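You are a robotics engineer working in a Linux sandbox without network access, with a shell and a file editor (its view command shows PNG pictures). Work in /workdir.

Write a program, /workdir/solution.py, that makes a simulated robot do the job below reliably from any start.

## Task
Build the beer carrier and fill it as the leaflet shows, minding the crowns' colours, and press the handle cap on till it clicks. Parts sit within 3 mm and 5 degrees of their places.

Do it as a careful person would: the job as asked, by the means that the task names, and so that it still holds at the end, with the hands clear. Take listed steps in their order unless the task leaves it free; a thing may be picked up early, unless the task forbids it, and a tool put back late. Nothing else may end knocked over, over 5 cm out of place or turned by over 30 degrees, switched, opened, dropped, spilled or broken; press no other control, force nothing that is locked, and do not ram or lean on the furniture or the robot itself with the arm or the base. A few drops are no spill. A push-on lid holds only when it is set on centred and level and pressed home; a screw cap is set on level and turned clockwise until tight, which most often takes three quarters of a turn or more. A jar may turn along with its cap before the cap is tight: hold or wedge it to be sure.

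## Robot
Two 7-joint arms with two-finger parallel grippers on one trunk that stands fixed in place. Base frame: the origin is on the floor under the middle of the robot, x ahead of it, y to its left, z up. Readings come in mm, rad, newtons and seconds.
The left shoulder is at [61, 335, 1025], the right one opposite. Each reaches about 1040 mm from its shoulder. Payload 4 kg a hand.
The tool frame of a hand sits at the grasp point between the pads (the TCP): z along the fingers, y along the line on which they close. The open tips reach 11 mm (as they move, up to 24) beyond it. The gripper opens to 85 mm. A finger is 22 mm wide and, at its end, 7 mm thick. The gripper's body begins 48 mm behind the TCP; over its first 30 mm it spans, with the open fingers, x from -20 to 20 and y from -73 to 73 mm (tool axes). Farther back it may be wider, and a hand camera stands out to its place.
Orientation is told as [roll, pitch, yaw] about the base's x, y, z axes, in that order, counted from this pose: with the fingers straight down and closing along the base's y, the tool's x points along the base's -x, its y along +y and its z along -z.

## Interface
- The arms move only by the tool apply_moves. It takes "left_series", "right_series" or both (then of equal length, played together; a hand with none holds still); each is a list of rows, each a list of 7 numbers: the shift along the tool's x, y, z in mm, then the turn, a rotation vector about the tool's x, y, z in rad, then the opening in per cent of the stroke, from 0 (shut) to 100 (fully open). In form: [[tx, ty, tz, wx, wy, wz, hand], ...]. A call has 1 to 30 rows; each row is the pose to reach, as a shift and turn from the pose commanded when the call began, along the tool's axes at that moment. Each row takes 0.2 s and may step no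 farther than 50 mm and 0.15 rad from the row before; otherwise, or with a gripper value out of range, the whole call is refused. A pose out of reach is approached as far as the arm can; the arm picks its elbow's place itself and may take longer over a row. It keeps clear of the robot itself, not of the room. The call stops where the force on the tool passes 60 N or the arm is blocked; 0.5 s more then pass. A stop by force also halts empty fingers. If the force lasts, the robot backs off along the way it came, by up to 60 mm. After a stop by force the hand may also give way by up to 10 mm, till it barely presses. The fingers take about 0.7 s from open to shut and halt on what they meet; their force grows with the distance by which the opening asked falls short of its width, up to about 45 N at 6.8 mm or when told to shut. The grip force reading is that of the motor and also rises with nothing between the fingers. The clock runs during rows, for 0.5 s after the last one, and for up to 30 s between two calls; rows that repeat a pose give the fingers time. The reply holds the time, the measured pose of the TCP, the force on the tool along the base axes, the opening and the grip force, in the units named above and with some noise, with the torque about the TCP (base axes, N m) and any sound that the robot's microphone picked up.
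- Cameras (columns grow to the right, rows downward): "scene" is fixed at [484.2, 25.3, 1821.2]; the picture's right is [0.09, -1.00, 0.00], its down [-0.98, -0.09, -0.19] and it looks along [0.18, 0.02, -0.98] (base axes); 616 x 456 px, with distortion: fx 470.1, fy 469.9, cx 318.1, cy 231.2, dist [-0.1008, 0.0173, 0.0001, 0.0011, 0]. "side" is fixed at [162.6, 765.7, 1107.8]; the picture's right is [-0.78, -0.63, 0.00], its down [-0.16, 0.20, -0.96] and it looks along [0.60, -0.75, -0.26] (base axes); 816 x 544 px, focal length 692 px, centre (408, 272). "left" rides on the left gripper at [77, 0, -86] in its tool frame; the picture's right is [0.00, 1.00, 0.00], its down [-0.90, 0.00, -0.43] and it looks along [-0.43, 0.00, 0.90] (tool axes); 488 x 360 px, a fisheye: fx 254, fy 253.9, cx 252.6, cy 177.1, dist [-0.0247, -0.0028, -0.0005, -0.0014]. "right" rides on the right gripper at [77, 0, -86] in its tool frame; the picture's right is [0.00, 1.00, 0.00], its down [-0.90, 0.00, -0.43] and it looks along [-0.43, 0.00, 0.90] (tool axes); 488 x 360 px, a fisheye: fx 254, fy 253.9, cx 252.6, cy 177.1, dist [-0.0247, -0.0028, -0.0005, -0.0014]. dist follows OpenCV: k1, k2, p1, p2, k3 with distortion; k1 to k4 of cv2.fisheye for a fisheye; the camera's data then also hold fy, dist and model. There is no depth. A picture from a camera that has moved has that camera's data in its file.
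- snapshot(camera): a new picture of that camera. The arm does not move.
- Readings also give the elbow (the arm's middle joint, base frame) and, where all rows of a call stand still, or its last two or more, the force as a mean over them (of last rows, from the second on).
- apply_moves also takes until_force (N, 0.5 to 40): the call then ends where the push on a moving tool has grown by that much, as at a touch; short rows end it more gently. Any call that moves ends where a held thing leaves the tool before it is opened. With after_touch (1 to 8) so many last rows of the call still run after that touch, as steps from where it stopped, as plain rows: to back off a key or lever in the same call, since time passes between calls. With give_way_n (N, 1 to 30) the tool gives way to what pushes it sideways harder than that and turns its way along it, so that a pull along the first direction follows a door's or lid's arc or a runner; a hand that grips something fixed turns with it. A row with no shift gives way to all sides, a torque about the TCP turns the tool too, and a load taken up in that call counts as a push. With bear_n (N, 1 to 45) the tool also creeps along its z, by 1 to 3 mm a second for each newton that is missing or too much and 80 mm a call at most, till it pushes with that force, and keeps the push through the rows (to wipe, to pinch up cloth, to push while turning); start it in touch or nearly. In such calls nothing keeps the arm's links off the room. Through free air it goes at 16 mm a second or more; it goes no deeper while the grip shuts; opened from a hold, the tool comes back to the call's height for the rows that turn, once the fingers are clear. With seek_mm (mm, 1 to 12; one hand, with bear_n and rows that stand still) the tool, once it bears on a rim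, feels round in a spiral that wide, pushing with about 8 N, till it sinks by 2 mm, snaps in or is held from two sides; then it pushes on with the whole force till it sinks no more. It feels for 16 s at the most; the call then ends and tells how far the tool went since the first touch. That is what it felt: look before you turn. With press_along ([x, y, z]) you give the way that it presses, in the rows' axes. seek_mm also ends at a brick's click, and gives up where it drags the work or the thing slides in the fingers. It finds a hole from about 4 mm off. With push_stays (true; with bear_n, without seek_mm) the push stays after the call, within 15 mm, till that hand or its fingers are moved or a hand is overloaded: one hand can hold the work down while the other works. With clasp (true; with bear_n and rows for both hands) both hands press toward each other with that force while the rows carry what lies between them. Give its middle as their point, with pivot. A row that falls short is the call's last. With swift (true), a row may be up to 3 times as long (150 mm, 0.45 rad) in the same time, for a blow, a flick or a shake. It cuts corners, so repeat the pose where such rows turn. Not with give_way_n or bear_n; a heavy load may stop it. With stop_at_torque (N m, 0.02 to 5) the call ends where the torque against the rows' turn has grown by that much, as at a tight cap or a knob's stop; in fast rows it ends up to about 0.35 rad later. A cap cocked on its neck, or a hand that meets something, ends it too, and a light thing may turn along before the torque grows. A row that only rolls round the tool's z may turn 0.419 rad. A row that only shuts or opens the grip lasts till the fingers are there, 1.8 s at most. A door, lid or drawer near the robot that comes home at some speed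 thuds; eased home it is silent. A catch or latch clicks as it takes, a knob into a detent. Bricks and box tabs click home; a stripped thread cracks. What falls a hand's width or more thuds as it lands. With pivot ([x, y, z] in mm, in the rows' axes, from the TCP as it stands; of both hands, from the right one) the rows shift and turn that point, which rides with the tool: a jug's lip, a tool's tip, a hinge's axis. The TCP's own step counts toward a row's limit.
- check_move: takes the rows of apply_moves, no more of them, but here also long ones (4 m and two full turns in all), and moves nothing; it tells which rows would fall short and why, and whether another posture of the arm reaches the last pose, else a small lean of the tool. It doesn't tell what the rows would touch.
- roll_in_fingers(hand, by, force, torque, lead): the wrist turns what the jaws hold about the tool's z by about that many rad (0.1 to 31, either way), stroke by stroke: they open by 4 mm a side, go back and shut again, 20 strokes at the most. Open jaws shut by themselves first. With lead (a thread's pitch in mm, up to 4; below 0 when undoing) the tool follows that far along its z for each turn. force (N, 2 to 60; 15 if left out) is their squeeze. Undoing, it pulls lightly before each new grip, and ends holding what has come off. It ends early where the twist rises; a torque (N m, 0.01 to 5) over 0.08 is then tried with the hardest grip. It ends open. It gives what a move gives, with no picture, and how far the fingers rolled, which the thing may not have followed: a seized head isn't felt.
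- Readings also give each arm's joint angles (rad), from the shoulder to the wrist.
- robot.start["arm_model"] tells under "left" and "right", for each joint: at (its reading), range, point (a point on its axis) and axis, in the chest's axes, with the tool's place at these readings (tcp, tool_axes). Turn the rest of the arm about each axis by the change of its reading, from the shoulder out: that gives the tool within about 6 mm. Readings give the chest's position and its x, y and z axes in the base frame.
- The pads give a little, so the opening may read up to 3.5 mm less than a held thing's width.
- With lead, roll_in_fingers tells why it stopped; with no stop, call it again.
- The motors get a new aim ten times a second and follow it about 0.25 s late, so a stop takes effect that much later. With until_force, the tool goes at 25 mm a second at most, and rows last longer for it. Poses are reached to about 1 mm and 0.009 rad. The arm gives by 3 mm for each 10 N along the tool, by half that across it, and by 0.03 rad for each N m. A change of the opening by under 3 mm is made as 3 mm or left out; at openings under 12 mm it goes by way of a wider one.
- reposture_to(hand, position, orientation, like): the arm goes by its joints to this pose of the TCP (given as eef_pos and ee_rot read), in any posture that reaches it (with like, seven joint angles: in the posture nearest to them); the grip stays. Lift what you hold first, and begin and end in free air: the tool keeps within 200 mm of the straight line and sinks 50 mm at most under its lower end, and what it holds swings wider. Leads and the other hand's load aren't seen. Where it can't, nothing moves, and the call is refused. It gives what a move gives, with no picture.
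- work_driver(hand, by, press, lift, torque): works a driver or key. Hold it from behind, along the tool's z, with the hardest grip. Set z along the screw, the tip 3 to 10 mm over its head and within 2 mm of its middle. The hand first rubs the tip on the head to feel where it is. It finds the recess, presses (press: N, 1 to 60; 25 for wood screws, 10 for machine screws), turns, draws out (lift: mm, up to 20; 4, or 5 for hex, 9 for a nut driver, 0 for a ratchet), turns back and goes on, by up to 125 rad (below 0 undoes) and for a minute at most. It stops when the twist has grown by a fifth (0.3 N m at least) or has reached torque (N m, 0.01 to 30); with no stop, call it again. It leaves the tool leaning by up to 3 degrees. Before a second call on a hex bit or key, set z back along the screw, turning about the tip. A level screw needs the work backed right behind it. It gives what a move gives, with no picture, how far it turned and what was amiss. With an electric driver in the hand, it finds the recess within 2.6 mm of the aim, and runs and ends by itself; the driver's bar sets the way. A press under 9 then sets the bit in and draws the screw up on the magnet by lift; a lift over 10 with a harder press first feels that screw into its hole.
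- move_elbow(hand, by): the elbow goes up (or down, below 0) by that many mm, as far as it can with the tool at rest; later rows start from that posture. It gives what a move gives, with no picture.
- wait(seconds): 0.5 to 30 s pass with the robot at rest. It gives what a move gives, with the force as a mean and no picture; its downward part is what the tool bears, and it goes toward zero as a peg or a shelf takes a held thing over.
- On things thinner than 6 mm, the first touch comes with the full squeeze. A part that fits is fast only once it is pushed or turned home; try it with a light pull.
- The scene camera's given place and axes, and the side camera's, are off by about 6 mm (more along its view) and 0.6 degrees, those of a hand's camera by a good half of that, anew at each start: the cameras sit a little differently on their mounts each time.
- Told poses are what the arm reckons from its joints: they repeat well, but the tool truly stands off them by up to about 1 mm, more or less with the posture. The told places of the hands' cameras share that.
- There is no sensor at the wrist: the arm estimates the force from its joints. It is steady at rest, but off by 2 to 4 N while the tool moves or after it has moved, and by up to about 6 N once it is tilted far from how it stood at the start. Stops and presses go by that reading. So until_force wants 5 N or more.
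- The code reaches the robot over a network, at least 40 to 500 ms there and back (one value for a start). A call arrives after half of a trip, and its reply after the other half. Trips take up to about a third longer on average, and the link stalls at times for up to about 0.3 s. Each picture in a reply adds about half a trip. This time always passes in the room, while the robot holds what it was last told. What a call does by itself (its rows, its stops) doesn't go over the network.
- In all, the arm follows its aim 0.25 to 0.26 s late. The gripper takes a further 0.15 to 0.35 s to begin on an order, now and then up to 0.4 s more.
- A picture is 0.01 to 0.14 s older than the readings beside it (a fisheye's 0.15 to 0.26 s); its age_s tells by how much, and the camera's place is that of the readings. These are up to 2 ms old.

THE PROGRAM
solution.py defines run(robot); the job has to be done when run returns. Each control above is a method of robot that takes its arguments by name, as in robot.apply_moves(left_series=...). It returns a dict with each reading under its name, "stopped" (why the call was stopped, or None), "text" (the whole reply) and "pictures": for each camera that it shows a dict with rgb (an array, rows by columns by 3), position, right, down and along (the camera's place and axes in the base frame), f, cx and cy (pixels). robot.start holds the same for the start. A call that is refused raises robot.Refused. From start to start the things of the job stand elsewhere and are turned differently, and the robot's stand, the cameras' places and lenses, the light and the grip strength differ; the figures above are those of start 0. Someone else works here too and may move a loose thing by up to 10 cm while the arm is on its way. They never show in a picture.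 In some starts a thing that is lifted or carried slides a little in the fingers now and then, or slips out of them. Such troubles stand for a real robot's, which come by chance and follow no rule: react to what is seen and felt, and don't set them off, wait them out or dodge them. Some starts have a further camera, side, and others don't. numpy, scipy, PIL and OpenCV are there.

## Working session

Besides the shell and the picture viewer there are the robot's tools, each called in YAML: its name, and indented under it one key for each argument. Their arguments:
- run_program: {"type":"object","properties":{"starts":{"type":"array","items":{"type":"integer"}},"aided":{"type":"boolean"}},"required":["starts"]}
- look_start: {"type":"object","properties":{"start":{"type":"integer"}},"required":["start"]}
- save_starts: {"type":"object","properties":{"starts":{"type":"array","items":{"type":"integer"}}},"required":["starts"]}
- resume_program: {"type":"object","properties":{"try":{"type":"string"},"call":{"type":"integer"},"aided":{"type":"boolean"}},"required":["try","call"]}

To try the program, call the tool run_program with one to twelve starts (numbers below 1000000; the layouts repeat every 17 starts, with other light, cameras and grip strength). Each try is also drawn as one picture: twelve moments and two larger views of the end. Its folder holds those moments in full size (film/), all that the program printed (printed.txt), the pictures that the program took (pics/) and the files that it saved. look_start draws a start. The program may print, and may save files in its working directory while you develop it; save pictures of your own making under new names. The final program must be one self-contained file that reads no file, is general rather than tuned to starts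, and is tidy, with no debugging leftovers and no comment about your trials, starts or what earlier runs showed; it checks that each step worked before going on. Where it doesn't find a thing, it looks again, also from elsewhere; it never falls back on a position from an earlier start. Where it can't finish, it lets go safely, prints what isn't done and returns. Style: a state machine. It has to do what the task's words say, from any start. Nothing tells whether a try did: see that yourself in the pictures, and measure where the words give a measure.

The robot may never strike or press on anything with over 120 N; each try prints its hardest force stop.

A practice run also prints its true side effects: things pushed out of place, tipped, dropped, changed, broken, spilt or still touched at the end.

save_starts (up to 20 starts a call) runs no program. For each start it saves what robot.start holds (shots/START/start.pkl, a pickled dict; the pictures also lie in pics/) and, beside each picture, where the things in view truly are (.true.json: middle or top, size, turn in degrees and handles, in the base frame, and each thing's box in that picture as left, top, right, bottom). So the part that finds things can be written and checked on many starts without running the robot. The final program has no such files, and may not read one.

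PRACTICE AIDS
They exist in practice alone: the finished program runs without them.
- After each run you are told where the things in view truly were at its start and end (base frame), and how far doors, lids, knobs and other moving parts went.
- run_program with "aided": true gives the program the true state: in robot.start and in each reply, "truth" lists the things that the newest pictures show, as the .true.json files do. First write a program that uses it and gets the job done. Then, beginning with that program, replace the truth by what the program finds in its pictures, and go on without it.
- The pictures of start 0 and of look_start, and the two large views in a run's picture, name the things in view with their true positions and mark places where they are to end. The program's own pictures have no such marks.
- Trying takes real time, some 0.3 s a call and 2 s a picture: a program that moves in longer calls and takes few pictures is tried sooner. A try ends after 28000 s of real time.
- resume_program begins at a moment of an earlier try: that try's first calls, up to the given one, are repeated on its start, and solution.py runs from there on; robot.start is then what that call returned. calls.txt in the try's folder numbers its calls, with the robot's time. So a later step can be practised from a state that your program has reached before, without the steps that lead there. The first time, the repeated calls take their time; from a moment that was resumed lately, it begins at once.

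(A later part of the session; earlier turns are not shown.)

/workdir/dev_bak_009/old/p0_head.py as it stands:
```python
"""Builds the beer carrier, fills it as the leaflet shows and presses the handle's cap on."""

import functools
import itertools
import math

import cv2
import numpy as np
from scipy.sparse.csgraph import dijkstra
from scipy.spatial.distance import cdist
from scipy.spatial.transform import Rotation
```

```bash
cd /workdir/dev; wc -l p*_*.py; cat p0_head.py p1_geometry.py p2_solids.py
```

```text
   14 p0_head.py
  147 p1_geometry.py
  255 p2_solids.py
  104 p3_models.py
  224 p4_fitting.py
  409 p5_arms.py
   88 p6_kit.py
  134 p7_scene.py
  519 p8_job.py
 1894 total
"""Builds the beer carrier, fills it as the leaflet shows and presses the handle's cap on."""

import collections
import contextlib
import enum
import functools
import itertools
import math

import cv2
import numpy as np
from scipy.sparse.csgraph import dijkstra
from scipy.spatial.distance import cdist
from scipy.spatial.transform import Rotation
# ----------------------------------------------------------------------------
# Poses (4 x 4 matrices, mm) and cameras
# ----------------------------------------------------------------------------

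TOOL_AT_REST = np.diag([-1.0, 1.0, -1.0])
GAMMA = 2.2
UP = np.array([0.0, 0.0, 1.0])
EYE, EYE_SLANT = (77.0, 0.0, -86.0), 25.5


def pose(position=(0, 0, 0), rotation=None):
    t = np.eye(4)
    t[:3, 3] = position
    if rotation is not None:
        t[:3, :3] = rotation
    return t


def shift(x=0.0, y=0.0, z=0.0):
    return pose((x, y, z))


def turn(axis, degrees):
    return pose(rotation=Rotation.from_euler(axis, degrees, degrees=True).as_matrix())


def inverse(t):
    return pose(-t[:3, :3].T @ t[:3, 3], t[:3, :3].T)


def apply(t, points):
    return np.asarray(points, float) @ t[:3, :3].T + t[:3, 3]


def nudge(six):
    """The pose for a shift and a rotation vector."""
    return pose(six[:3], Rotation.from_rotvec(six[3:]).as_matrix())


def offset(a, b):
    """Shift and rotation vector that lead from pose a to pose b, in a's axes."""
    t = inverse(a) @ b
    return np.r_[t[:3, 3], Rotation.from_matrix(t[:3, :3]).as_rotvec()]


def carried_over(t):
    """The matrix that turns a small nudge of a pose into that of the pose followed by t."""
    back = t[:3, :3].T
    return np.block([[back, back @ np.cross(np.eye(3), t[:3, 3]).T], [np.zeros((3, 3)), back]])


def heading(t):
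    """Direction of the pose's x axis seen from above, in degrees."""
    return math.degrees(math.atan2(t[1, 0], t[0, 0]))


def upright(position, degrees):
    return shift(*position) @ turn("z", degrees)


def wrap(degrees, period=360.0):
    return (degrees + period / 2) % period - period / 2


def unit(v):
    return v / np.maximum(np.linalg.norm(v, axis=-1, keepdims=True), 1e-9)


def hand_pose(position, azimuth, tilt):
    """Fingers down, then tilted towards the azimuth; the camera rides on the upper side."""
    return upright(position, azimuth) @ turn("y", -tilt) @ turn("x", 180)


def looking(target, distance, azimuth, tilt, above=12.0):
    """The hand's pose from which its camera has the target so many degrees above the picture's middle."""
    hand = hand_pose((0, 0, 0), azimuth, tilt)
    sight = (hand @ turn("y", above - EYE_SLANT))[:3, 2]
    return shift(*(np.asarray(target) - distance * sight - apply(hand, EYE))) @ hand


class View:
    """A picture and the camera that took it."""

    def __init__(self, name, picture, mount=None):
        axes = np.array([picture["right"], picture["down"], picture["along"]], float).T
        self.name = name
        self.told = pose(picture["position"], Rotation.from_matrix(axes).as_matrix())
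        self.mount = np.eye(4) if mount is None else mount
        self.pose = self.told @ self.mount
        self.focal = np.array([picture["f"], picture.get("fy", picture["f"])], float)
        self.centre = np.array([picture["cx"], picture["cy"]], float)
        self.fisheye = picture.get("model") == "fisheye"
        self.dist = np.r_[np.asarray(picture.get("dist", []), float), np.zeros(5)][:5]
        self.image = np.asarray(picture["rgb"], np.float32)
        self.linear = (self.image / 255) ** GAMMA
        self.hands = []

    def pixels(self, local):
        """Pixels of points given in the camera's own axes."""
        k = self.dist
        if self.fisheye:
            r = np.hypot(local[..., 0], local[..., 1]) + 1e-9
            a = np.minimum(np.arctan2(r, local[..., 2]), 1.45)
            a2 = a * a
            bent = a * (1 + a2 * (k[0] + a2 * (k[1] + a2 * (k[2] + a2 * k[3]))))
            flat = local[..., :2] * (bent / r)[..., None]
        else:
            depth = np.maximum(local[..., 2], 1.0)
            x, y = np.clip(local[..., 0] / depth, -1.5, 1.5), np.clip(local[..., 1] / depth, -1.5, 1.5)
            r2 = x * x + y * y
            gain = 1 + r2 * (k[0] + r2 * (k[1] + r2 * k[4]))
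            flat = np.stack([x * gain + 2 * k[2] * x * y + k[3] * (r2 + 2 * x * x),
                             y * gain + 2 * k[3] * x * y + k[2] * (r2 + 2 * y * y)], -1)
        return flat * self.focal + self.centre

    def project(self, points):
        return self.pixels(apply(inverse(self.pose), points))

    def ridges(self):
        """For each of eight directions, how much each pixel looks like lying near an edge that runs so."""
        soft = cv2.GaussianBlur(self.image, (0, 0), 1.0)
        gain = np.sqrt(130 / (soft.mean(-1) + 30)) / 8
        across, down = cv2.Sobel(soft, cv2.CV_32F, 1, 0), cv2.Sobel(soft, cv2.CV_32F, 0, 1)
        sizes = [gain * np.linalg.norm(down * math.cos(a) - across * math.sin(a), axis=-1)
                 for a in np.arange(8) * math.pi / 8]
        maps = []
        for i, size in enumerate(sizes):
            clean = np.maximum(size - sizes[i - 4], 0)
            near = cv2.GaussianBlur(cv2.dilate(clean ** 2 / (clean ** 2 + 7.0 ** 2), np.ones((3, 3))), (0, 0), 1.5)
            maps.append(near - 0.6 * cv2.GaussianBlur(near, (0, 0), 10))
        return np.array(maps)

    def shows(self, pixels, margin=3.0):
        height, width = self.image.shape[:2]
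        inside = ((pixels >= margin) & (pixels <= np.array([width, height]) - 1 - margin)).all(-1)
        if self.fisheye:
            inside &= np.linalg.norm((pixels - self.centre) / self.focal, axis=-1) < 1.02
        return inside

    def light(self, pixels):
        """The picture in linear light, sampled at a two-dimensional array of pixels."""
        grid = pixels.astype(np.float32)
        return cv2.remap(self.linear, grid[..., 0], grid[..., 1], cv2.INTER_CUBIC, borderMode=cv2.BORDER_REPLICATE)

    def colours(self, pixels):
        return 255 * np.maximum(self.light(pixels), 0) ** (1 / GAMMA)
# ----------------------------------------------------------------------------
# Solids: every thing is a union of extruded or turned outlines
# ----------------------------------------------------------------------------

ALONG_Z = np.eye(3)
ALONG_Y = np.array([[1.0, 0, 0], [0, 0, -1], [0, 1, 0]])
ALONG_X = np.array([[0.0, 0, 1], [1, 0, 0], [0, 1, 0]])


class Outline:
    """A flat shape with holes."""

    def __init__(self, border, holes=()):
        self.rings = [self.wound(border, 1)] + [self.wound(hole, -1) for hole in holes]
        self.starts = np.vstack(self.rings)
        self.sides = np.vstack([np.roll(ring, -1, 0) - ring for ring in self.rings])

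    @staticmethod
    def wound(ring, sense):
        ring = np.array(ring, float)
        following = np.roll(ring, -1, 0)
        area = np.sum(ring[:, 0] * following[:, 1] - ring[:, 1] * following[:, 0])
        return ring if area * sense > 0 else ring[::-1]

    def encloses(self, flat):
        rel = flat[:, None] - self.starts
        spans = (rel[..., 1] < 0) != (rel[..., 1] < self.sides[:, 1])
        left = (self.sides[:, 0] * rel[..., 1] - self.sides[:, 1] * rel[..., 0]) * self.sides[:, 1] > 0
        return (spans & left).sum(1) % 2 == 1

    def distance(self, flat):
        """Signed distance of points, below zero inside."""
        rel = flat[:, None] - self.starts
        along = np.clip((rel * self.sides).sum(-1) / (self.sides ** 2).sum(-1), 0, 1)
        gap = np.linalg.norm(rel - along[..., None] * self.sides, axis=-1).min(1)
        return np.where(self.encloses(flat), -gap, gap)

    def meets(self, first, way):
        """Which of the segments touch the shape."""
        rel = self.starts - first[:, None]
        det = way[:, None, 0] * self.sides[:, 1] - way[:, None, 1] * self.sides[:, 0]
        det[np.abs(det) < 1e-9] = 1e-9
        on_way = (rel[..., 0] * self.sides[:, 1] - rel[..., 1] * self.sides[:, 0]) / det
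        on_side = (rel[..., 0] * way[:, None, 1] - rel[..., 1] * way[:, None, 0]) / det
        crosses = ((on_way > 0) & (on_way < 1) & (on_side >= 0) & (on_side <= 1)).any(1)
        return crosses | self.encloses(first + way / 2)


def edge_samples(a, b, first, second, sharp, spacing):
    """Rows of point, direction, both faces' normals and whether the edge is sharp."""
    length = np.linalg.norm(b - a)
    trim = 1.0 if length > 6 else 0.0
    count = int(max(1, round((length - 2 * trim) / (spacing if length > 25 else spacing / 2))))
    steps = trim + (np.arange(count) + 0.5) * (length - 2 * trim) / count
    return np.c_[a + np.outer(steps, (b - a) / length), np.tile(np.r_[(b - a) / length, first, second, sharp], (count, 1))]


def through_box(box, points, eye):
    """The sight lines from the points to the eye, and at which shares of them they enter and leave the box."""
    ray = eye - points
    ray[np.abs(ray) < 1e-6] = 1e-6
    limits = (box[:, None] - points) / ray
    return ray, np.maximum(limits.min(0).max(1), 0), np.minimum(limits.max(0).min(1), 1)


class Shape:
    """Part of a solid; its axes map its own (u, v, depth) to the solid's."""

    def blocks(self, points, eye):
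        """Which sight lines from the points to the eye pass through the shape."""
        local = points @ self.axes
        ray, enter, leave = through_box(self.box, local, eye @ self.axes)
        hit = leave > enter
        if hit.any():
            hit[hit] = self.meets(local[hit] + ray[hit] * enter[hit, None], ray[hit] * (leave - enter)[hit, None])
        return hit

    def edges(self, spacing):
        rows = np.vstack([edge_samples(*edge, spacing) for edge in self.lines()])
        rows[:, :12] = (rows[:, :12].reshape(-1, 3) @ self.axes.T).reshape(-1, 12)
        return rows


class Prism(Shape):
    """An outline extruded from low to high."""

    def __init__(self, border, low, high, axes=ALONG_Z, holes=()):
        self.outline, self.low, self.high, self.axes = Outline(border, holes), low, high, axes
        self.box = np.array([np.r_[self.outline.starts.min(0), low], np.r_[self.outline.starts.max(0), high]])

    def distance(self, points):
        local = points @ self.axes
        across = self.outline.distance(local[:, :2])
        deep = np.maximum(self.low - local[:, 2], local[:, 2] - self.high)
        return np.hypot(np.maximum(across, 0), np.maximum(deep, 0)) + np.minimum(np.maximum(across, deep), 0)

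    def meets(self, first, way):
        return self.outline.meets(first[:, :2], way[:, :2])

    def lines(self):
        for ring in self.outline.rings:
            sides = unit(np.roll(ring, -1, 0) - ring)
            normals = np.c_[sides[:, 1], -sides[:, 0], np.zeros(len(ring))]
            for i, corner in enumerate(ring):
                following = ring[(i + 1) % len(ring)]
                yield np.r_[corner, self.low], np.r_[following, self.low], normals[i], -UP, 1
                yield np.r_[corner, self.high], np.r_[following, self.high], normals[i], UP, 1
                yield (np.r_[corner, self.low], np.r_[corner, self.high], normals[i - 1], normals[i],
                       normals[i - 1] @ normals[i] < 0.5)


class Turned(Shape):
    """A profile of (radius, depth) from the axis round to the axis, turned about it."""

    FACETS = 32

    def __init__(self, profile, axes=ALONG_Z):
        self.profile, self.outline, self.axes = np.array(profile, float), Outline(mirrored(profile)), axes
        (_, low), (radius, high) = self.profile.min(0), self.profile.max(0)
        self.box = np.array([[-radius, -radius, low], [radius, radius, high]])

    @staticmethod
    def flat(local):
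        return np.c_[np.hypot(local[:, 0], local[:, 1]), local[:, 2]]

    def distance(self, points):
        return self.outline.distance(self.flat(points @ self.axes))

    def meets(self, first, way):
        along = first[:, None] + np.linspace(0.03, 0.97, 12)[:, None] * way[:, None]
        return self.outline.encloses(self.flat(along.reshape(-1, 3))).reshape(len(first), -1).any(1)

    def lines(self):
        sides = unit(np.diff(self.profile, axis=0))
        normals = np.c_[sides[:, 1], -sides[:, 0]]

        def spun(flat, facet):
            angle = facet * 2 * math.pi / self.FACETS
            return np.array([flat[0] * math.cos(angle), flat[0] * math.sin(angle), flat[1]])

        for facet in range(self.FACETS):
            for i, (corner, following) in enumerate(zip(self.profile, self.profile[1:])):
                if i > 0:
                    yield (spun(corner, facet), spun(corner, facet + 1), spun(normals[i - 1], facet + 0.5),
                           spun(normals[i], facet + 0.5), normals[i - 1] @ normals[i] < 0.5)
                if abs(corner[1] - following[1]) > 2.5 and min(corner[0], following[0]) > 0:
                    yield (spun(corner, facet), spun(following, facet), spun(normals[i], facet - 0.5),
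                           spun(normals[i], facet + 0.5), 0)


class Solid:
    """A union of shapes; crisp tells from their points which edges show well in pictures."""

    def __init__(self, shapes, spacing=4.0, crisp=None):
        self.shapes, self.spacing, self.crisp = shapes, spacing, crisp
        corners = np.vstack([shape.box @ shape.axes.T for shape in shapes])
        self.box = np.array([corners.min(0), corners.max(0)])

    def edges(self):
        """Edge samples, without the seams where two shapes join."""
        kept = []
        for shape in self.shapes:
            rows = shape.edges(self.spacing)
            for other in self.shapes:
                for sense in (1, -1) if other is not shape else ():
                    rows = rows[other.distance(rows[:, :3] + 0.2 * sense * (rows[:, 6:9] - rows[:, 9:12])) > -0.1]
            kept.append(rows)
        rows = np.vstack(kept)
        return rows if self.crisp is None else rows[self.crisp(*rows[:, :3].T)]

    def skin(self):
        """A few points, as balls without size, that stand for the solid where it is carried."""
        points = np.vstack([shape.edges(10.0)[:, :3] for shape in self.shapes])
        points = points[np.unique(np.floor(points / 9), axis=0, return_index=True)[1]]
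        return np.c_[points, np.zeros(len(points))]

    def distance(self, points):
        return np.min([shape.distance(points) for shape in self.shapes], 0)

    def blocks(self, points, eye):
        _, enter, leave = through_box(self.box, points, eye)
        hit = leave > enter
        if hit.any():
            hit[hit] = np.any([shape.blocks(points[hit], eye) for shape in self.shapes], 0)
        return hit


class Thing:
    """A solid at a pose, and where it is expected: within its play of a seat on its anchor."""

    def __init__(self, name, solid, place=None):
        self.name, self.solid, self.pose = name, solid, np.eye(4) if place is None else place
        self.anchor, self.riders = None, []
        self.seat, self.play, self.pivot = self.pose, np.zeros(6), np.eye(4)

    def rest_on(self, anchor, seat, play, pivot=np.eye(4)):
        """Without an anchor the seat is in the base frame; the play holds along and about the pivot's axes."""
        if self.anchor is not None:
            self.anchor.riders.remove(self)
        self.anchor, self.seat, self.play, self.pivot = anchor, seat, np.array(play, float), pivot
        if anchor is not None:
            anchor.riders.append(self)
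        return self

    @property
    def expected(self):
        return self.seat if self.anchor is None else self.anchor.pose @ self.seat

    @property
    def family(self):
        return [self] + [thing for rider in self.riders for thing in rider.family]

    def move_to(self, place):
        change = place @ inverse(self.pose)
        for thing in self.family:
            moved = change @ thing.pose
            thing.pose = pose(moved[:3, 3], Rotation.from_matrix(moved[:3, :3]).as_matrix())

    def put(self, place):
        """Move it to a place and expect it there from now on, with its riders in their seats."""
        self.move_to(place)
        for rider in self.family[1:]:
            rider.pose = rider.expected
        self.seat = self.pose if self.anchor is None else inverse(self.anchor.pose) @ self.pose

    def blocks(self, points, eye):
        back = inverse(self.pose)
        return self.solid.blocks(apply(back, points), apply(back, eye))

    def clearance(self, balls, within=30.0):
        """The least gap to any of the balls (rows of centre and radius), told up to a limit."""
        local = apply(inverse(self.pose), balls[:, :3])
        box = self.solid.box
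        rough = np.linalg.norm(np.maximum(np.maximum(box[0] - local, local - box[1]), 0), axis=1) - balls[:, 3]
        near = rough < within
        return min(within, (self.solid.distance(local[near]) - balls[near, 3]).min()) if near.any() else within


def rectangle(u0, u1, v0, v1):
    return [(u0, v0), (u1, v0), (u1, v1), (u0, v1)]


def circle(radius, u=0.0, v=0.0, corners=32):
    angles = np.arange(corners) * 2 * np.pi / corners
    return np.c_[u + radius * np.cos(angles), v + radius * np.sin(angles)]


def mirrored(half):
    return list(half) + [(-u, v) for u, v in reversed(half) if u != 0]


def block(x0, x1, y0, y1, z0, z1):
    return Prism(rectangle(x0, x1, y0, y1), z0, z1)
```

```bash
cd /workdir/dev; cat p3_models.py p4_fitting.py
```

```text
# ----------------------------------------------------------------------------
# The kit's parts and the gripper
# ----------------------------------------------------------------------------

TABLE_Z = 740.0
PANEL_Y, RAIL_X, CROSS_Y, BOARD_Z, HANDLE_Z = 101.2, 67.1, 33.1, 40.0, 222.0
TENON_X, PEG_Y, FLOOR_TOP = 36.0, 112.5, 24.0
TRAY_TOP = 8.7
LOOSE = (20, 20, 0.3, 0.001, 0.001, 0.2)
RACK_ROWS = (119.4, 77.3, 35.3, -3.7, -42.8, -81.8, -120.7)
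PEG_ROWS, PEG_COLUMN = (105.3, 53.0, 0.8, -51.5), -68.3


def floor_solid():
    """The floor in the carrier's frame: x away from the robot, y to its left."""
    quarter = [(63, 96.5), (51, 96.5), (51, 128), (49, 132), (23, 132), (21, 128), (21, 96.5)]
    half = [(x, -y) for x, y in reversed(quarter)] + quarter
    holes = [rectangle(x - 6.6, x + 6.6, y - 6.5, y + 6.5) for x in (TENON_X, -TENON_X) for y in (PEG_Y, -PEG_Y)]
    return Solid([Prism(mirrored(half), 15, FLOOR_TOP, holes=holes), block(-50, 50, -85, 85, 0, 15)],
                 crisp=lambda x, y, z: (np.abs(y) < 128) & (z > 14.5))


def panel_solid():
    crown = [(25 * math.cos(a), HANDLE_Z + 25 * math.sin(a)) for a in np.radians(np.linspace(12.5, 90, 8))[:-1]]
    slot = [(RAIL_X + 3.5, 100), (RAIL_X + 3.5, 70), (RAIL_X - 3.5, 70), (RAIL_X - 3.5, 100)]
    half = [(85, 0), (85, 100)] + slot + [(52, 100)] + crown + [(0, HANDLE_Z + 25)]
    holes = [rectangle(x - 15.5, x + 15.5, 14.5, 24.5) for x in (TENON_X, -TENON_X)]
    return Solid([Prism(mirrored(half), -4.5, 4.5, ALONG_Y, holes + [circle(9.5, 0, HANDLE_Z)])])


def board_solid(length, from_below, from_above, gap_below=7.2):
    border = [(-length / 2, 0)]
    for x in from_below:
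        border += [(x - gap_below / 2, 0), (x - gap_below / 2, 30), (x + gap_below / 2, 30), (x + gap_below / 2, 0)]
    border += [(length / 2, 0), (length / 2, 60)]
    for x in reversed(from_above):
        border += [(x + 4.1, 60), (x + 3.6, 30), (x - 3.6, 30), (x - 4.1, 60)]
    return Solid([Prism(border + [(-length / 2, 60)], -3, 3, ALONG_Y)])


def tray_solid(length, holders):
    """A base with pairs of holder strips, each given by middle, length, half gap and height."""
    strips = [block(x - long / 2, x + long / 2, y + side * gap, y + side * (gap + 5.5), 8, 8 + height)
              for x, y, long, gap, height in holders for side in (1, -1)]
    return Solid([block(-length / 2, length / 2, -135, 135, 0, 8)] + strips, 6.0, crisp=lambda x, y, z: (z > 7) & (z < 9) & (
        np.maximum(np.abs(x) / length * 2, np.abs(y) / 135) > 0.99))


def linkage(gap):
    """How far the fingertips have come forward at an opening, and where the outer knuckle is (y, z)."""
    across = 37 - (85.4 - gap) / 2
    ahead = math.sqrt(57.5 ** 2 - across ** 2) - 44
    swing = math.atan2(44 + ahead, across) - math.atan2(44, 37) - 0.117
    return ahead, np.array([30.6 + 31.7 * math.cos(swing), -83.5 + 31.7 * math.sin(swing)])


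@functools.lru_cache(maxsize=None)
def gripper_solid(gap, pad=2.5):
    """What the hand hides from a camera, in tool axes, at an opening and grown by pad."""
    (z, knuckle), y = linkage(gap), gap / 2
    tip = rectangle(y - pad, y + 7.5 + pad, z - 27, z + 11 + pad)
    link = [(y - pad, z - 26 + pad), (y + 14 + pad, z - 23 + pad), (y + 31 + pad, z - 36 + pad),
            (knuckle[0] + 8 + pad, knuckle[1]), (knuckle[0], -92), (4, -92), (6 - pad, -72), (y - pad, z - 37)]
    prisms = [block(-20 - pad, 20 + pad, -38, 38, -100, -63 + pad), block(-60, -30, -25, 25, -128, -78),
              Prism(circle(40, corners=12), -150, -98), Prism(circle(48, corners=12), -350, -150)]
    for side in (1, -1):
        prisms.append(Prism([(side * u, v) for u, v in tip], -11 - pad, 11 + pad, ALONG_X))
        prisms.append(Prism([(side * u, v) for u, v in link], -19.5 - pad, 19.5 + pad, ALONG_X))
    return Solid(prisms)


@functools.lru_cache(maxsize=None)
def gripper_balls(gap):
    """Balls (centre and radius, tool axes) that cover the hand and the wrist at an opening."""
    (z, knuckle), y = linkage(gap), gap / 2
    finger = [(x, y + 3.7, z + 7.3 - 7.5 * i, 3.9) for x in (-7.5, 0, 7.5) for i in range(5)]
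    finger += [(x, y + u, z - v, 6) for x in (-8, 0, 8) for u, v in ((7, 31), (16, 35), (25, 40))]
    for share in (0.25, 0.5, 0.75, 1.0):
        u, v = np.array([y + 25, z - 40]) * (1 - share) + knuckle * share
        finger += [(x, u, v, 7.5) for x in (-12, 0, 12)]
    finger += [(x, y + 7 + (6 - y) * share, z - 33 - (44 + z) * share, 7) for x in (-13, 13) for share in (0.15, 0.4, 0.65)]
    half = finger + [(0, 22, -83, 21), (0, 42, -85, 16), (-46, 11, -92, 16), (-46, 11, -114, 16),
                     (64, 26, -154, 25)]
    middle = [(0, 0, -82, 21), (0, 0, -130, 42), (80, 0, -99, 22), (52, 0, -116, 12), (60, 0, -154, 26)]
    middle += [(0, 0, -165 - 30 * i, 48) for i in range(5)]
    return np.array(half + [(x, -u, v, r) for x, u, v, r in half] + middle, float)


FINGER_HULL = np.array([(0, y, z, 26) for y in (-48, -16, 16, 48) for z in (-50, -25, 0)], float)
FLOOR = floor_solid()
PANEL = panel_solid()
RAIL = board_solid(244, (-PANEL_Y, PANEL_Y), (-CROSS_Y, CROSS_Y), 10.2)
CROSS_DIVIDER = board_solid(164, (-RAIL_X, RAIL_X), (0,))
LONG_DIVIDER = board_solid(191, (-CROSS_Y, CROSS_Y), ())
PEG = Solid([Prism(mirrored([(6, 0), (6, 19), (11, 19), (11, 47)]), -6, 6, ALONG_Y)], crisp=lambda x, y, z: z > 2)
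BOTTLE = Solid([Turned([(0, 0), (27.4, 0), (27.4, 104), (20.3, 122), (12.7, 141), (12.7, 162), (14.5, 162),
                        (14.1, 170), (0, 170)])], 8.0)
HANDLE = Solid([Turned([(0, -22), (11, -22), (15, -18), (15, 0), (9, 0), (9, 227.5), (6.5, 231), (0, 231)], ALONG_X)])
CAP = Solid([Turned([(0, 18), (9.5, 18), (10.2, 0), (15, 0), (15, 18.7), (11.4, 22.3), (0, 22.3)])])
RACK = tray_solid(300, [(0, y, long, gap, 14) for y, long, gap in
                        zip(RACK_ROWS, (126, 126, 135, 135, 115, 100, 100), (4.8, 4.8, 3.3, 3.3, 3.3, 3.3, 3.3))])
MAT = tray_solid(310, [(PEG_COLUMN, y, 26, 6.9, 16) for y in PEG_ROWS])
TABLE = Solid([block(330, 1280, -590, 660, 690, TABLE_Z), block(-200, 1000, -1200, -590, 0, 930)])
LEAFLET = Solid([Prism([(0, 0), (180, 0), (135, 275)], -260, 260, ALONG_Y)])
# ----------------------------------------------------------------------------
# Fitting solids to the edges in pictures
# ----------------------------------------------------------------------------

PROFILE_STEP = 0.5
MOUNT_PLAY = (3.0, 3.0, 5.0, 0.006, 0.006, 0.006)
VIEW_PLAY = (0.4, 0.4, 0.4, 0.0015, 0.0015, 0.0015)


def visible_edges(view, thing, scenery):
    """The thing's edge samples that the view shows, and which of them are on its outline."""
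    rows, eye = thing.solid.edges, view.pose[:3, 3]
    sight = unit(apply(inverse(thing.pose), eye) - rows[:, :3])
    faces = np.c_[(sight * rows[:, 6:9]).sum(1), (sight * rows[:, 9:12]).sum(1)] > 0
    outline = faces[:, 0] != faces[:, 1]
    seen = outline | (faces[:, 0] & (rows[:, 12] > 0))
    rows, outline, sight = rows[seen], outline[seen], sight[seen]
    seen = view.shows(view.project(apply(thing.pose, rows[:, :3])))
    lifted = apply(thing.pose, rows[:, :3] + 0.15 * (rows[:, 6:9] + rows[:, 9:12]) + 0.3 * sight)
    for other in [thing] + [t for t in scenery if t is not thing]:
        if seen.any():
            seen[seen] = ~other.blocks(lifted[seen], eye)
    return rows[seen], outline[seen]


class EdgeMatch:
    """The visible edge samples of one thing in one view, with the picture's contrast across them."""

    def __init__(self, view, thing, scenery):
        self.view, self.thing = view, thing
        rows, outline = visible_edges(view, thing, view.hands + scenery)
        pixels = view.project(apply(thing.pose, rows[:, :3]))
        along = view.project(apply(thing.pose, rows[:, :3] + 0.5 * rows[:, 3:6])) - pixels
        keep = np.linalg.norm(along, axis=1) > 0.06
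        along = unit(along)
        normal = np.c_[-along[:, 1], along[:, 0]]
        keep &= ~self.crowded(pixels, along, normal, outline)
        self.local, self.pixels, self.along, self.normal = rows[keep, :3], pixels[keep], along[keep], normal[keep]
        self.outline, self.count = outline[keep], int(keep.sum())

    @staticmethod
    def crowded(pixels, along, normal, outline):
        """Samples so close beside a parallel edge that the two blur into one."""
        across = np.abs(normal @ pixels.T - (normal * pixels).sum(1)[:, None])
        beside = (np.abs(along @ pixels.T - (along * pixels).sum(1)[:, None]) < 4) & (np.abs(along @ along.T) > 0.95)
        differs = outline[None] != outline[:, None]
        return (beside & (across < 2.5) & (across > 0.6) & (differs | (across > 1.2))).any(1)

    def read_profiles(self, reach):
        """Edges are placed in linear light, where blur does not shift them, and rated as they look."""
        self.steps = np.arange(-reach, reach + 0.01, PROFILE_STEP)
        wide = np.arange(-reach - 1, reach + 1.01, PROFILE_STEP)
        line = self.pixels[:, None] + wide[:, None] * self.normal[:, None]
        light = np.maximum(sum(self.view.light(line + s * self.along[:, None]) for s in (-1.2, 0, 1.2)) / 3, 0)
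        colour = 255 * light ** (1 / GAMMA)
        size, look = (np.linalg.norm(c[:, 4:] - c[:, :-4] + c[:, 3:-1] - c[:, 1:-3], axis=-1) / 3
                      for c in (light, colour))
        look = look * np.sqrt(130 / (colour[:, 2:-2].mean(-1) + 30))
        nearby = cv2.dilate(look.astype(np.float32), np.ones((1, 11), np.uint8))[:, 1:-1]
        before, here, after, look = size[:, :-2], size[:, 1:-1], size[:, 2:], look[:, 1:-1]
        peak = (here >= before) & (here > after) & (look > 3.0) & (look > 0.4 * nearby)
        bend = np.minimum(before - 2 * here + after, -1e-9)
        self.places = self.steps[1:-1] + PROFILE_STEP * np.clip((before - after) / (2 * bend), -0.5, 0.5)
        self.strength = peak * look ** 2 / (look ** 2 + 9.0 ** 2)
        return self

    def slopes(self):
        """Normal offsets at the present poses, and their change with the thing's and the camera's pose."""
        to_camera = inverse(self.view.pose) @ self.thing.pose
        local = apply(to_camera, self.local)
        pixels = self.view.pixels(local)
        moved = self.view.pixels(local[:, None] + 0.05 * np.eye(3))
        by_camera = ((moved - pixels[:, None]) * self.normal[:, None]).sum(-1) / 0.05
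        by_thing = by_camera @ to_camera[:3, :3]
        return (((pixels - self.pixels) * self.normal).sum(1),
                np.c_[by_thing, np.cross(self.local, by_thing)],
                -np.c_[by_camera, np.cross(local, by_camera)])

    def nearest(self, offsets, width):
        """For each sample the miss to the likeliest edge near the offset, and that edge's weight."""
        miss = self.places - offsets[:, None]
        weight = self.strength * np.exp(-0.5 * (miss / width) ** 2)
        best = weight.argmax(1)[:, None]
        return np.take_along_axis(miss, best, 1)[:, 0], np.take_along_axis(weight, best, 1)[:, 0]

    def evidence(self, width):
        """How much each place on the profiles looks like an edge, above that profile's average."""
        span = int(3 * width / PROFILE_STEP)
        padded = np.pad(self.strength, ((0, 0), (span + 1, span + 1))).astype(np.float32)
        spread = np.max([math.exp(-0.5 * ((i - span) * PROFILE_STEP / width) ** 2) * padded[:, i:i + len(self.steps)]
                         for i in range(2 * span + 1)], 0)
        return spread - spread.mean(1, keepdims=True)


def matches_of(views, things, scenery):
    found = [EdgeMatch(view, thing, scenery) for view in views for thing in things]
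    return [match for match in found if match.count >= 4]


def search(views, thing, scenery, spans, keep, width=1.3):
    """The likeliest poses of the thing with its riders on a grid; spans are half ranges at its pivot."""
    spans, frame = np.asarray(spans, float), thing.pose @ thing.pivot
    matches = matches_of(views, thing.family, scenery)
    if not matches:
        return []
    speeds = [m.slopes()[1] @ carried_over(inverse(frame) @ m.thing.pose) * spans for m in matches]
    sizes = np.abs(np.vstack(speeds))
    reach = float(np.clip(np.ceil(np.percentile(sizes.sum(1), 90)) + 3, 5, 60))
    counts = np.ceil(np.percentile(sizes, 90, axis=0) / (1.2 * width))
    while np.prod(2 * counts + 1) > 12000:
        counts, width = np.ceil(counts * 0.8 - 0.2), width / 0.8
    axes = [np.linspace(-1, 1, 2 * int(n) + 1) if n else np.zeros(1) for n in counts]
    grid = np.stack(np.meshgrid(*axes, indexing="ij"), -1).reshape(-1, 6).astype(np.float32)
    score, stride = np.zeros(len(grid), np.float32), math.ceil(len(sizes) / 900)
    for match, speed in zip(matches, speeds):
        table = np.pad(match.read_profiles(reach).evidence(width)[::stride], ((0, 0), (1, 1)))
        index = grid @ (speed[::stride].T / PROFILE_STEP).astype(np.float32) + (reach / PROFILE_STEP + 1.5)
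        score += table[np.arange(len(table)), np.clip(index.astype(np.int32), 0, table.shape[1] - 1)].sum(1)
    score -= 0.03 * score.max() * (grid ** 2).sum(1)
    peaks = []
    while len(peaks) < keep and np.isfinite(score).any():
        peaks.append(grid[score.argmax()] * spans)
        score[(np.abs(grid * spans - peaks[-1]) < np.repeat((2.0, 0.025), 3)).all(1)] = -np.inf
    return [frame @ nudge(peak) @ inverse(thing.pivot) for peak in peaks]


def sweep(views, thing, stances, corners, step=6.0, keep=5):
    """The likeliest poses of a thing and its riders: each stance is tried all over a level rectangle."""
    before, peaks = thing.pose, []
    low, high = np.array(corners, float)
    tiles = np.maximum(np.round((high - low) / 130), 1)
    size = (high - low) / tiles
    shifts = np.stack(np.meshgrid(*[np.arange(-s / 2, s / 2, step) for s in size], [0.0]), -1).reshape(-1, 3)
    for tile in itertools.product(*[range(int(n)) for n in tiles]):
        middle = shift(*(low + (np.array(tile) + 0.5) * size))
        for stance in stances:
            thing.move_to(middle @ stance)
            score = sum(outline_scores(view, thing.family, shifts) for view in views)
            for _ in range(2):
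                best = score.argmax()
                peaks.append((score[best], shift(*shifts[best]) @ thing.pose))
                score[np.linalg.norm(shifts - shifts[best], axis=1) < 15] = -np.inf
    thing.move_to(before)
    chosen = []
    for _, place in sorted(peaks, key=lambda peak: -peak[0]):
        gaps = [offset(place, other) for other in chosen]
        if len(chosen) < keep and all(np.linalg.norm(g[:3]) > 12 or np.linalg.norm(g[3:]) > 0.2 for g in gaps):
            chosen.append(place)
    return chosen


def outline_scores(view, things, shifts):
    """How well the things' outlines lie on edges of the view, for each shift."""
    points, ahead = [np.zeros((0, 3))], [np.zeros((0, 3))]
    for thing in things:
        rows, outline = visible_edges(view, thing, things)
        points.append(apply(thing.pose, rows[outline, :3]))
        ahead.append(apply(thing.pose, rows[outline, :3] + rows[outline, 3:6]))
    points, ahead = np.vstack(points), np.vstack(ahead)
    stride = max(1, math.ceil(len(points) / 130))
    points, ahead = points[::stride], ahead[::stride]
    along = view.project(ahead) - view.project(points)
    bins = np.round(np.arctan2(along[:, 1], along[:, 0]) * 8 / np.pi).astype(int) % 8
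    pixels = view.project(points + shifts[:, None])
    inside = view.shows(pixels)
    columns, rows = np.moveaxis(np.round(pixels).astype(int) * inside[..., None], -1, 0)
    return stride * (view.ridges[bins, rows, columns] * inside).sum(1)


def refine(views, things, scenery, view_play, mounts=None):
    """Least-squares fit of the things, each within its play, and of the views to the edges.

    With mounts (by camera name), these are fitted as well."""
    names = sorted({view.name for view in views}) if mounts is not None else []
    slots = {key: 6 * i + np.arange(6) for i, key in enumerate(list(things) + list(views) + names)}
    slack = {view: offset(view.told @ view.mount, view.pose) for view in views}

    def observe(slopes, miss, weight):
        index = np.concatenate([slots[key] for key in slopes])
        matrix = np.hstack(list(slopes.values()))
        normal[np.ix_(index, index)] += (matrix.T * weight) @ matrix
        right[index] += (matrix.T * weight) @ miss

    for width in (2.0, 1.2, 0.8) if view_play == VIEW_PLAY and not names else (3.0, 2.0, 1.2, 0.8):
        matches = [match.read_profiles(math.ceil(2 * width + 2)) for match in matches_of(views, things, scenery)]
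        for _ in range(3):
            normal, right = np.zeros((6 * len(slots),) * 2), np.zeros(6 * len(slots))
            for thing in things:
                slopes = {thing: carried_over(thing.pivot)}
                if thing.anchor in slots:
                    slopes[thing.anchor] = -carried_over(thing.seat @ thing.pivot)
                observe(slopes, offset(thing.pose @ thing.pivot, thing.expected @ thing.pivot),
                        1 / np.maximum(thing.play, 1e-4) ** 2)
            for view in views:
                observe({view: np.eye(6)}, -slack[view], 1 / np.square(view_play))
            for name in names:
                observe({name: np.eye(6)}, offset(mounts[name], np.eye(4)), 1 / np.square(MOUNT_PLAY))
            for match in matches:
                offsets, by_thing, by_camera = match.slopes()
                miss, weight = match.nearest(offsets, width)
                slopes = {match.thing: by_thing, match.view: by_camera, **({match.view.name: by_camera} if names else {})}
                observe(slopes, miss, weight / 1.0 ** 2)
            step = np.linalg.solve(normal, right)
            for thing in things:
                thing.pose = thing.pose @ nudge(step[slots[thing]])
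            for name in names:
                mounts[name] = mounts[name] @ nudge(step[slots[name]])
            for view in views:
                slack[view] += step[slots[view]]
                view.mount = mounts[view.name] if names else view.mount
                view.pose = view.told @ view.mount @ nudge(slack[view])


def agreement(views, things, scenery):
    """The share of the things' visible outline that lies on edges in the pictures, and its length."""
    weights = [m.read_profiles(4).nearest(np.zeros(m.count), 0.9)[1][m.outline] for m in matches_of(views, things, scenery)]
    weights = np.concatenate(weights + [np.zeros(0)])
    return (float(np.mean(weights > 0.25)) if len(weights) else 0.0), len(weights)


def support(views, things, scenery):
    """How many of the things' edge samples lie on edges in the pictures, less a share of those that don't."""
    return sum(m.read_profiles(4).nearest(np.zeros(m.count), 0.7)[1].sum() - 0.4 * m.count
               for m in matches_of(views, things, scenery))
```

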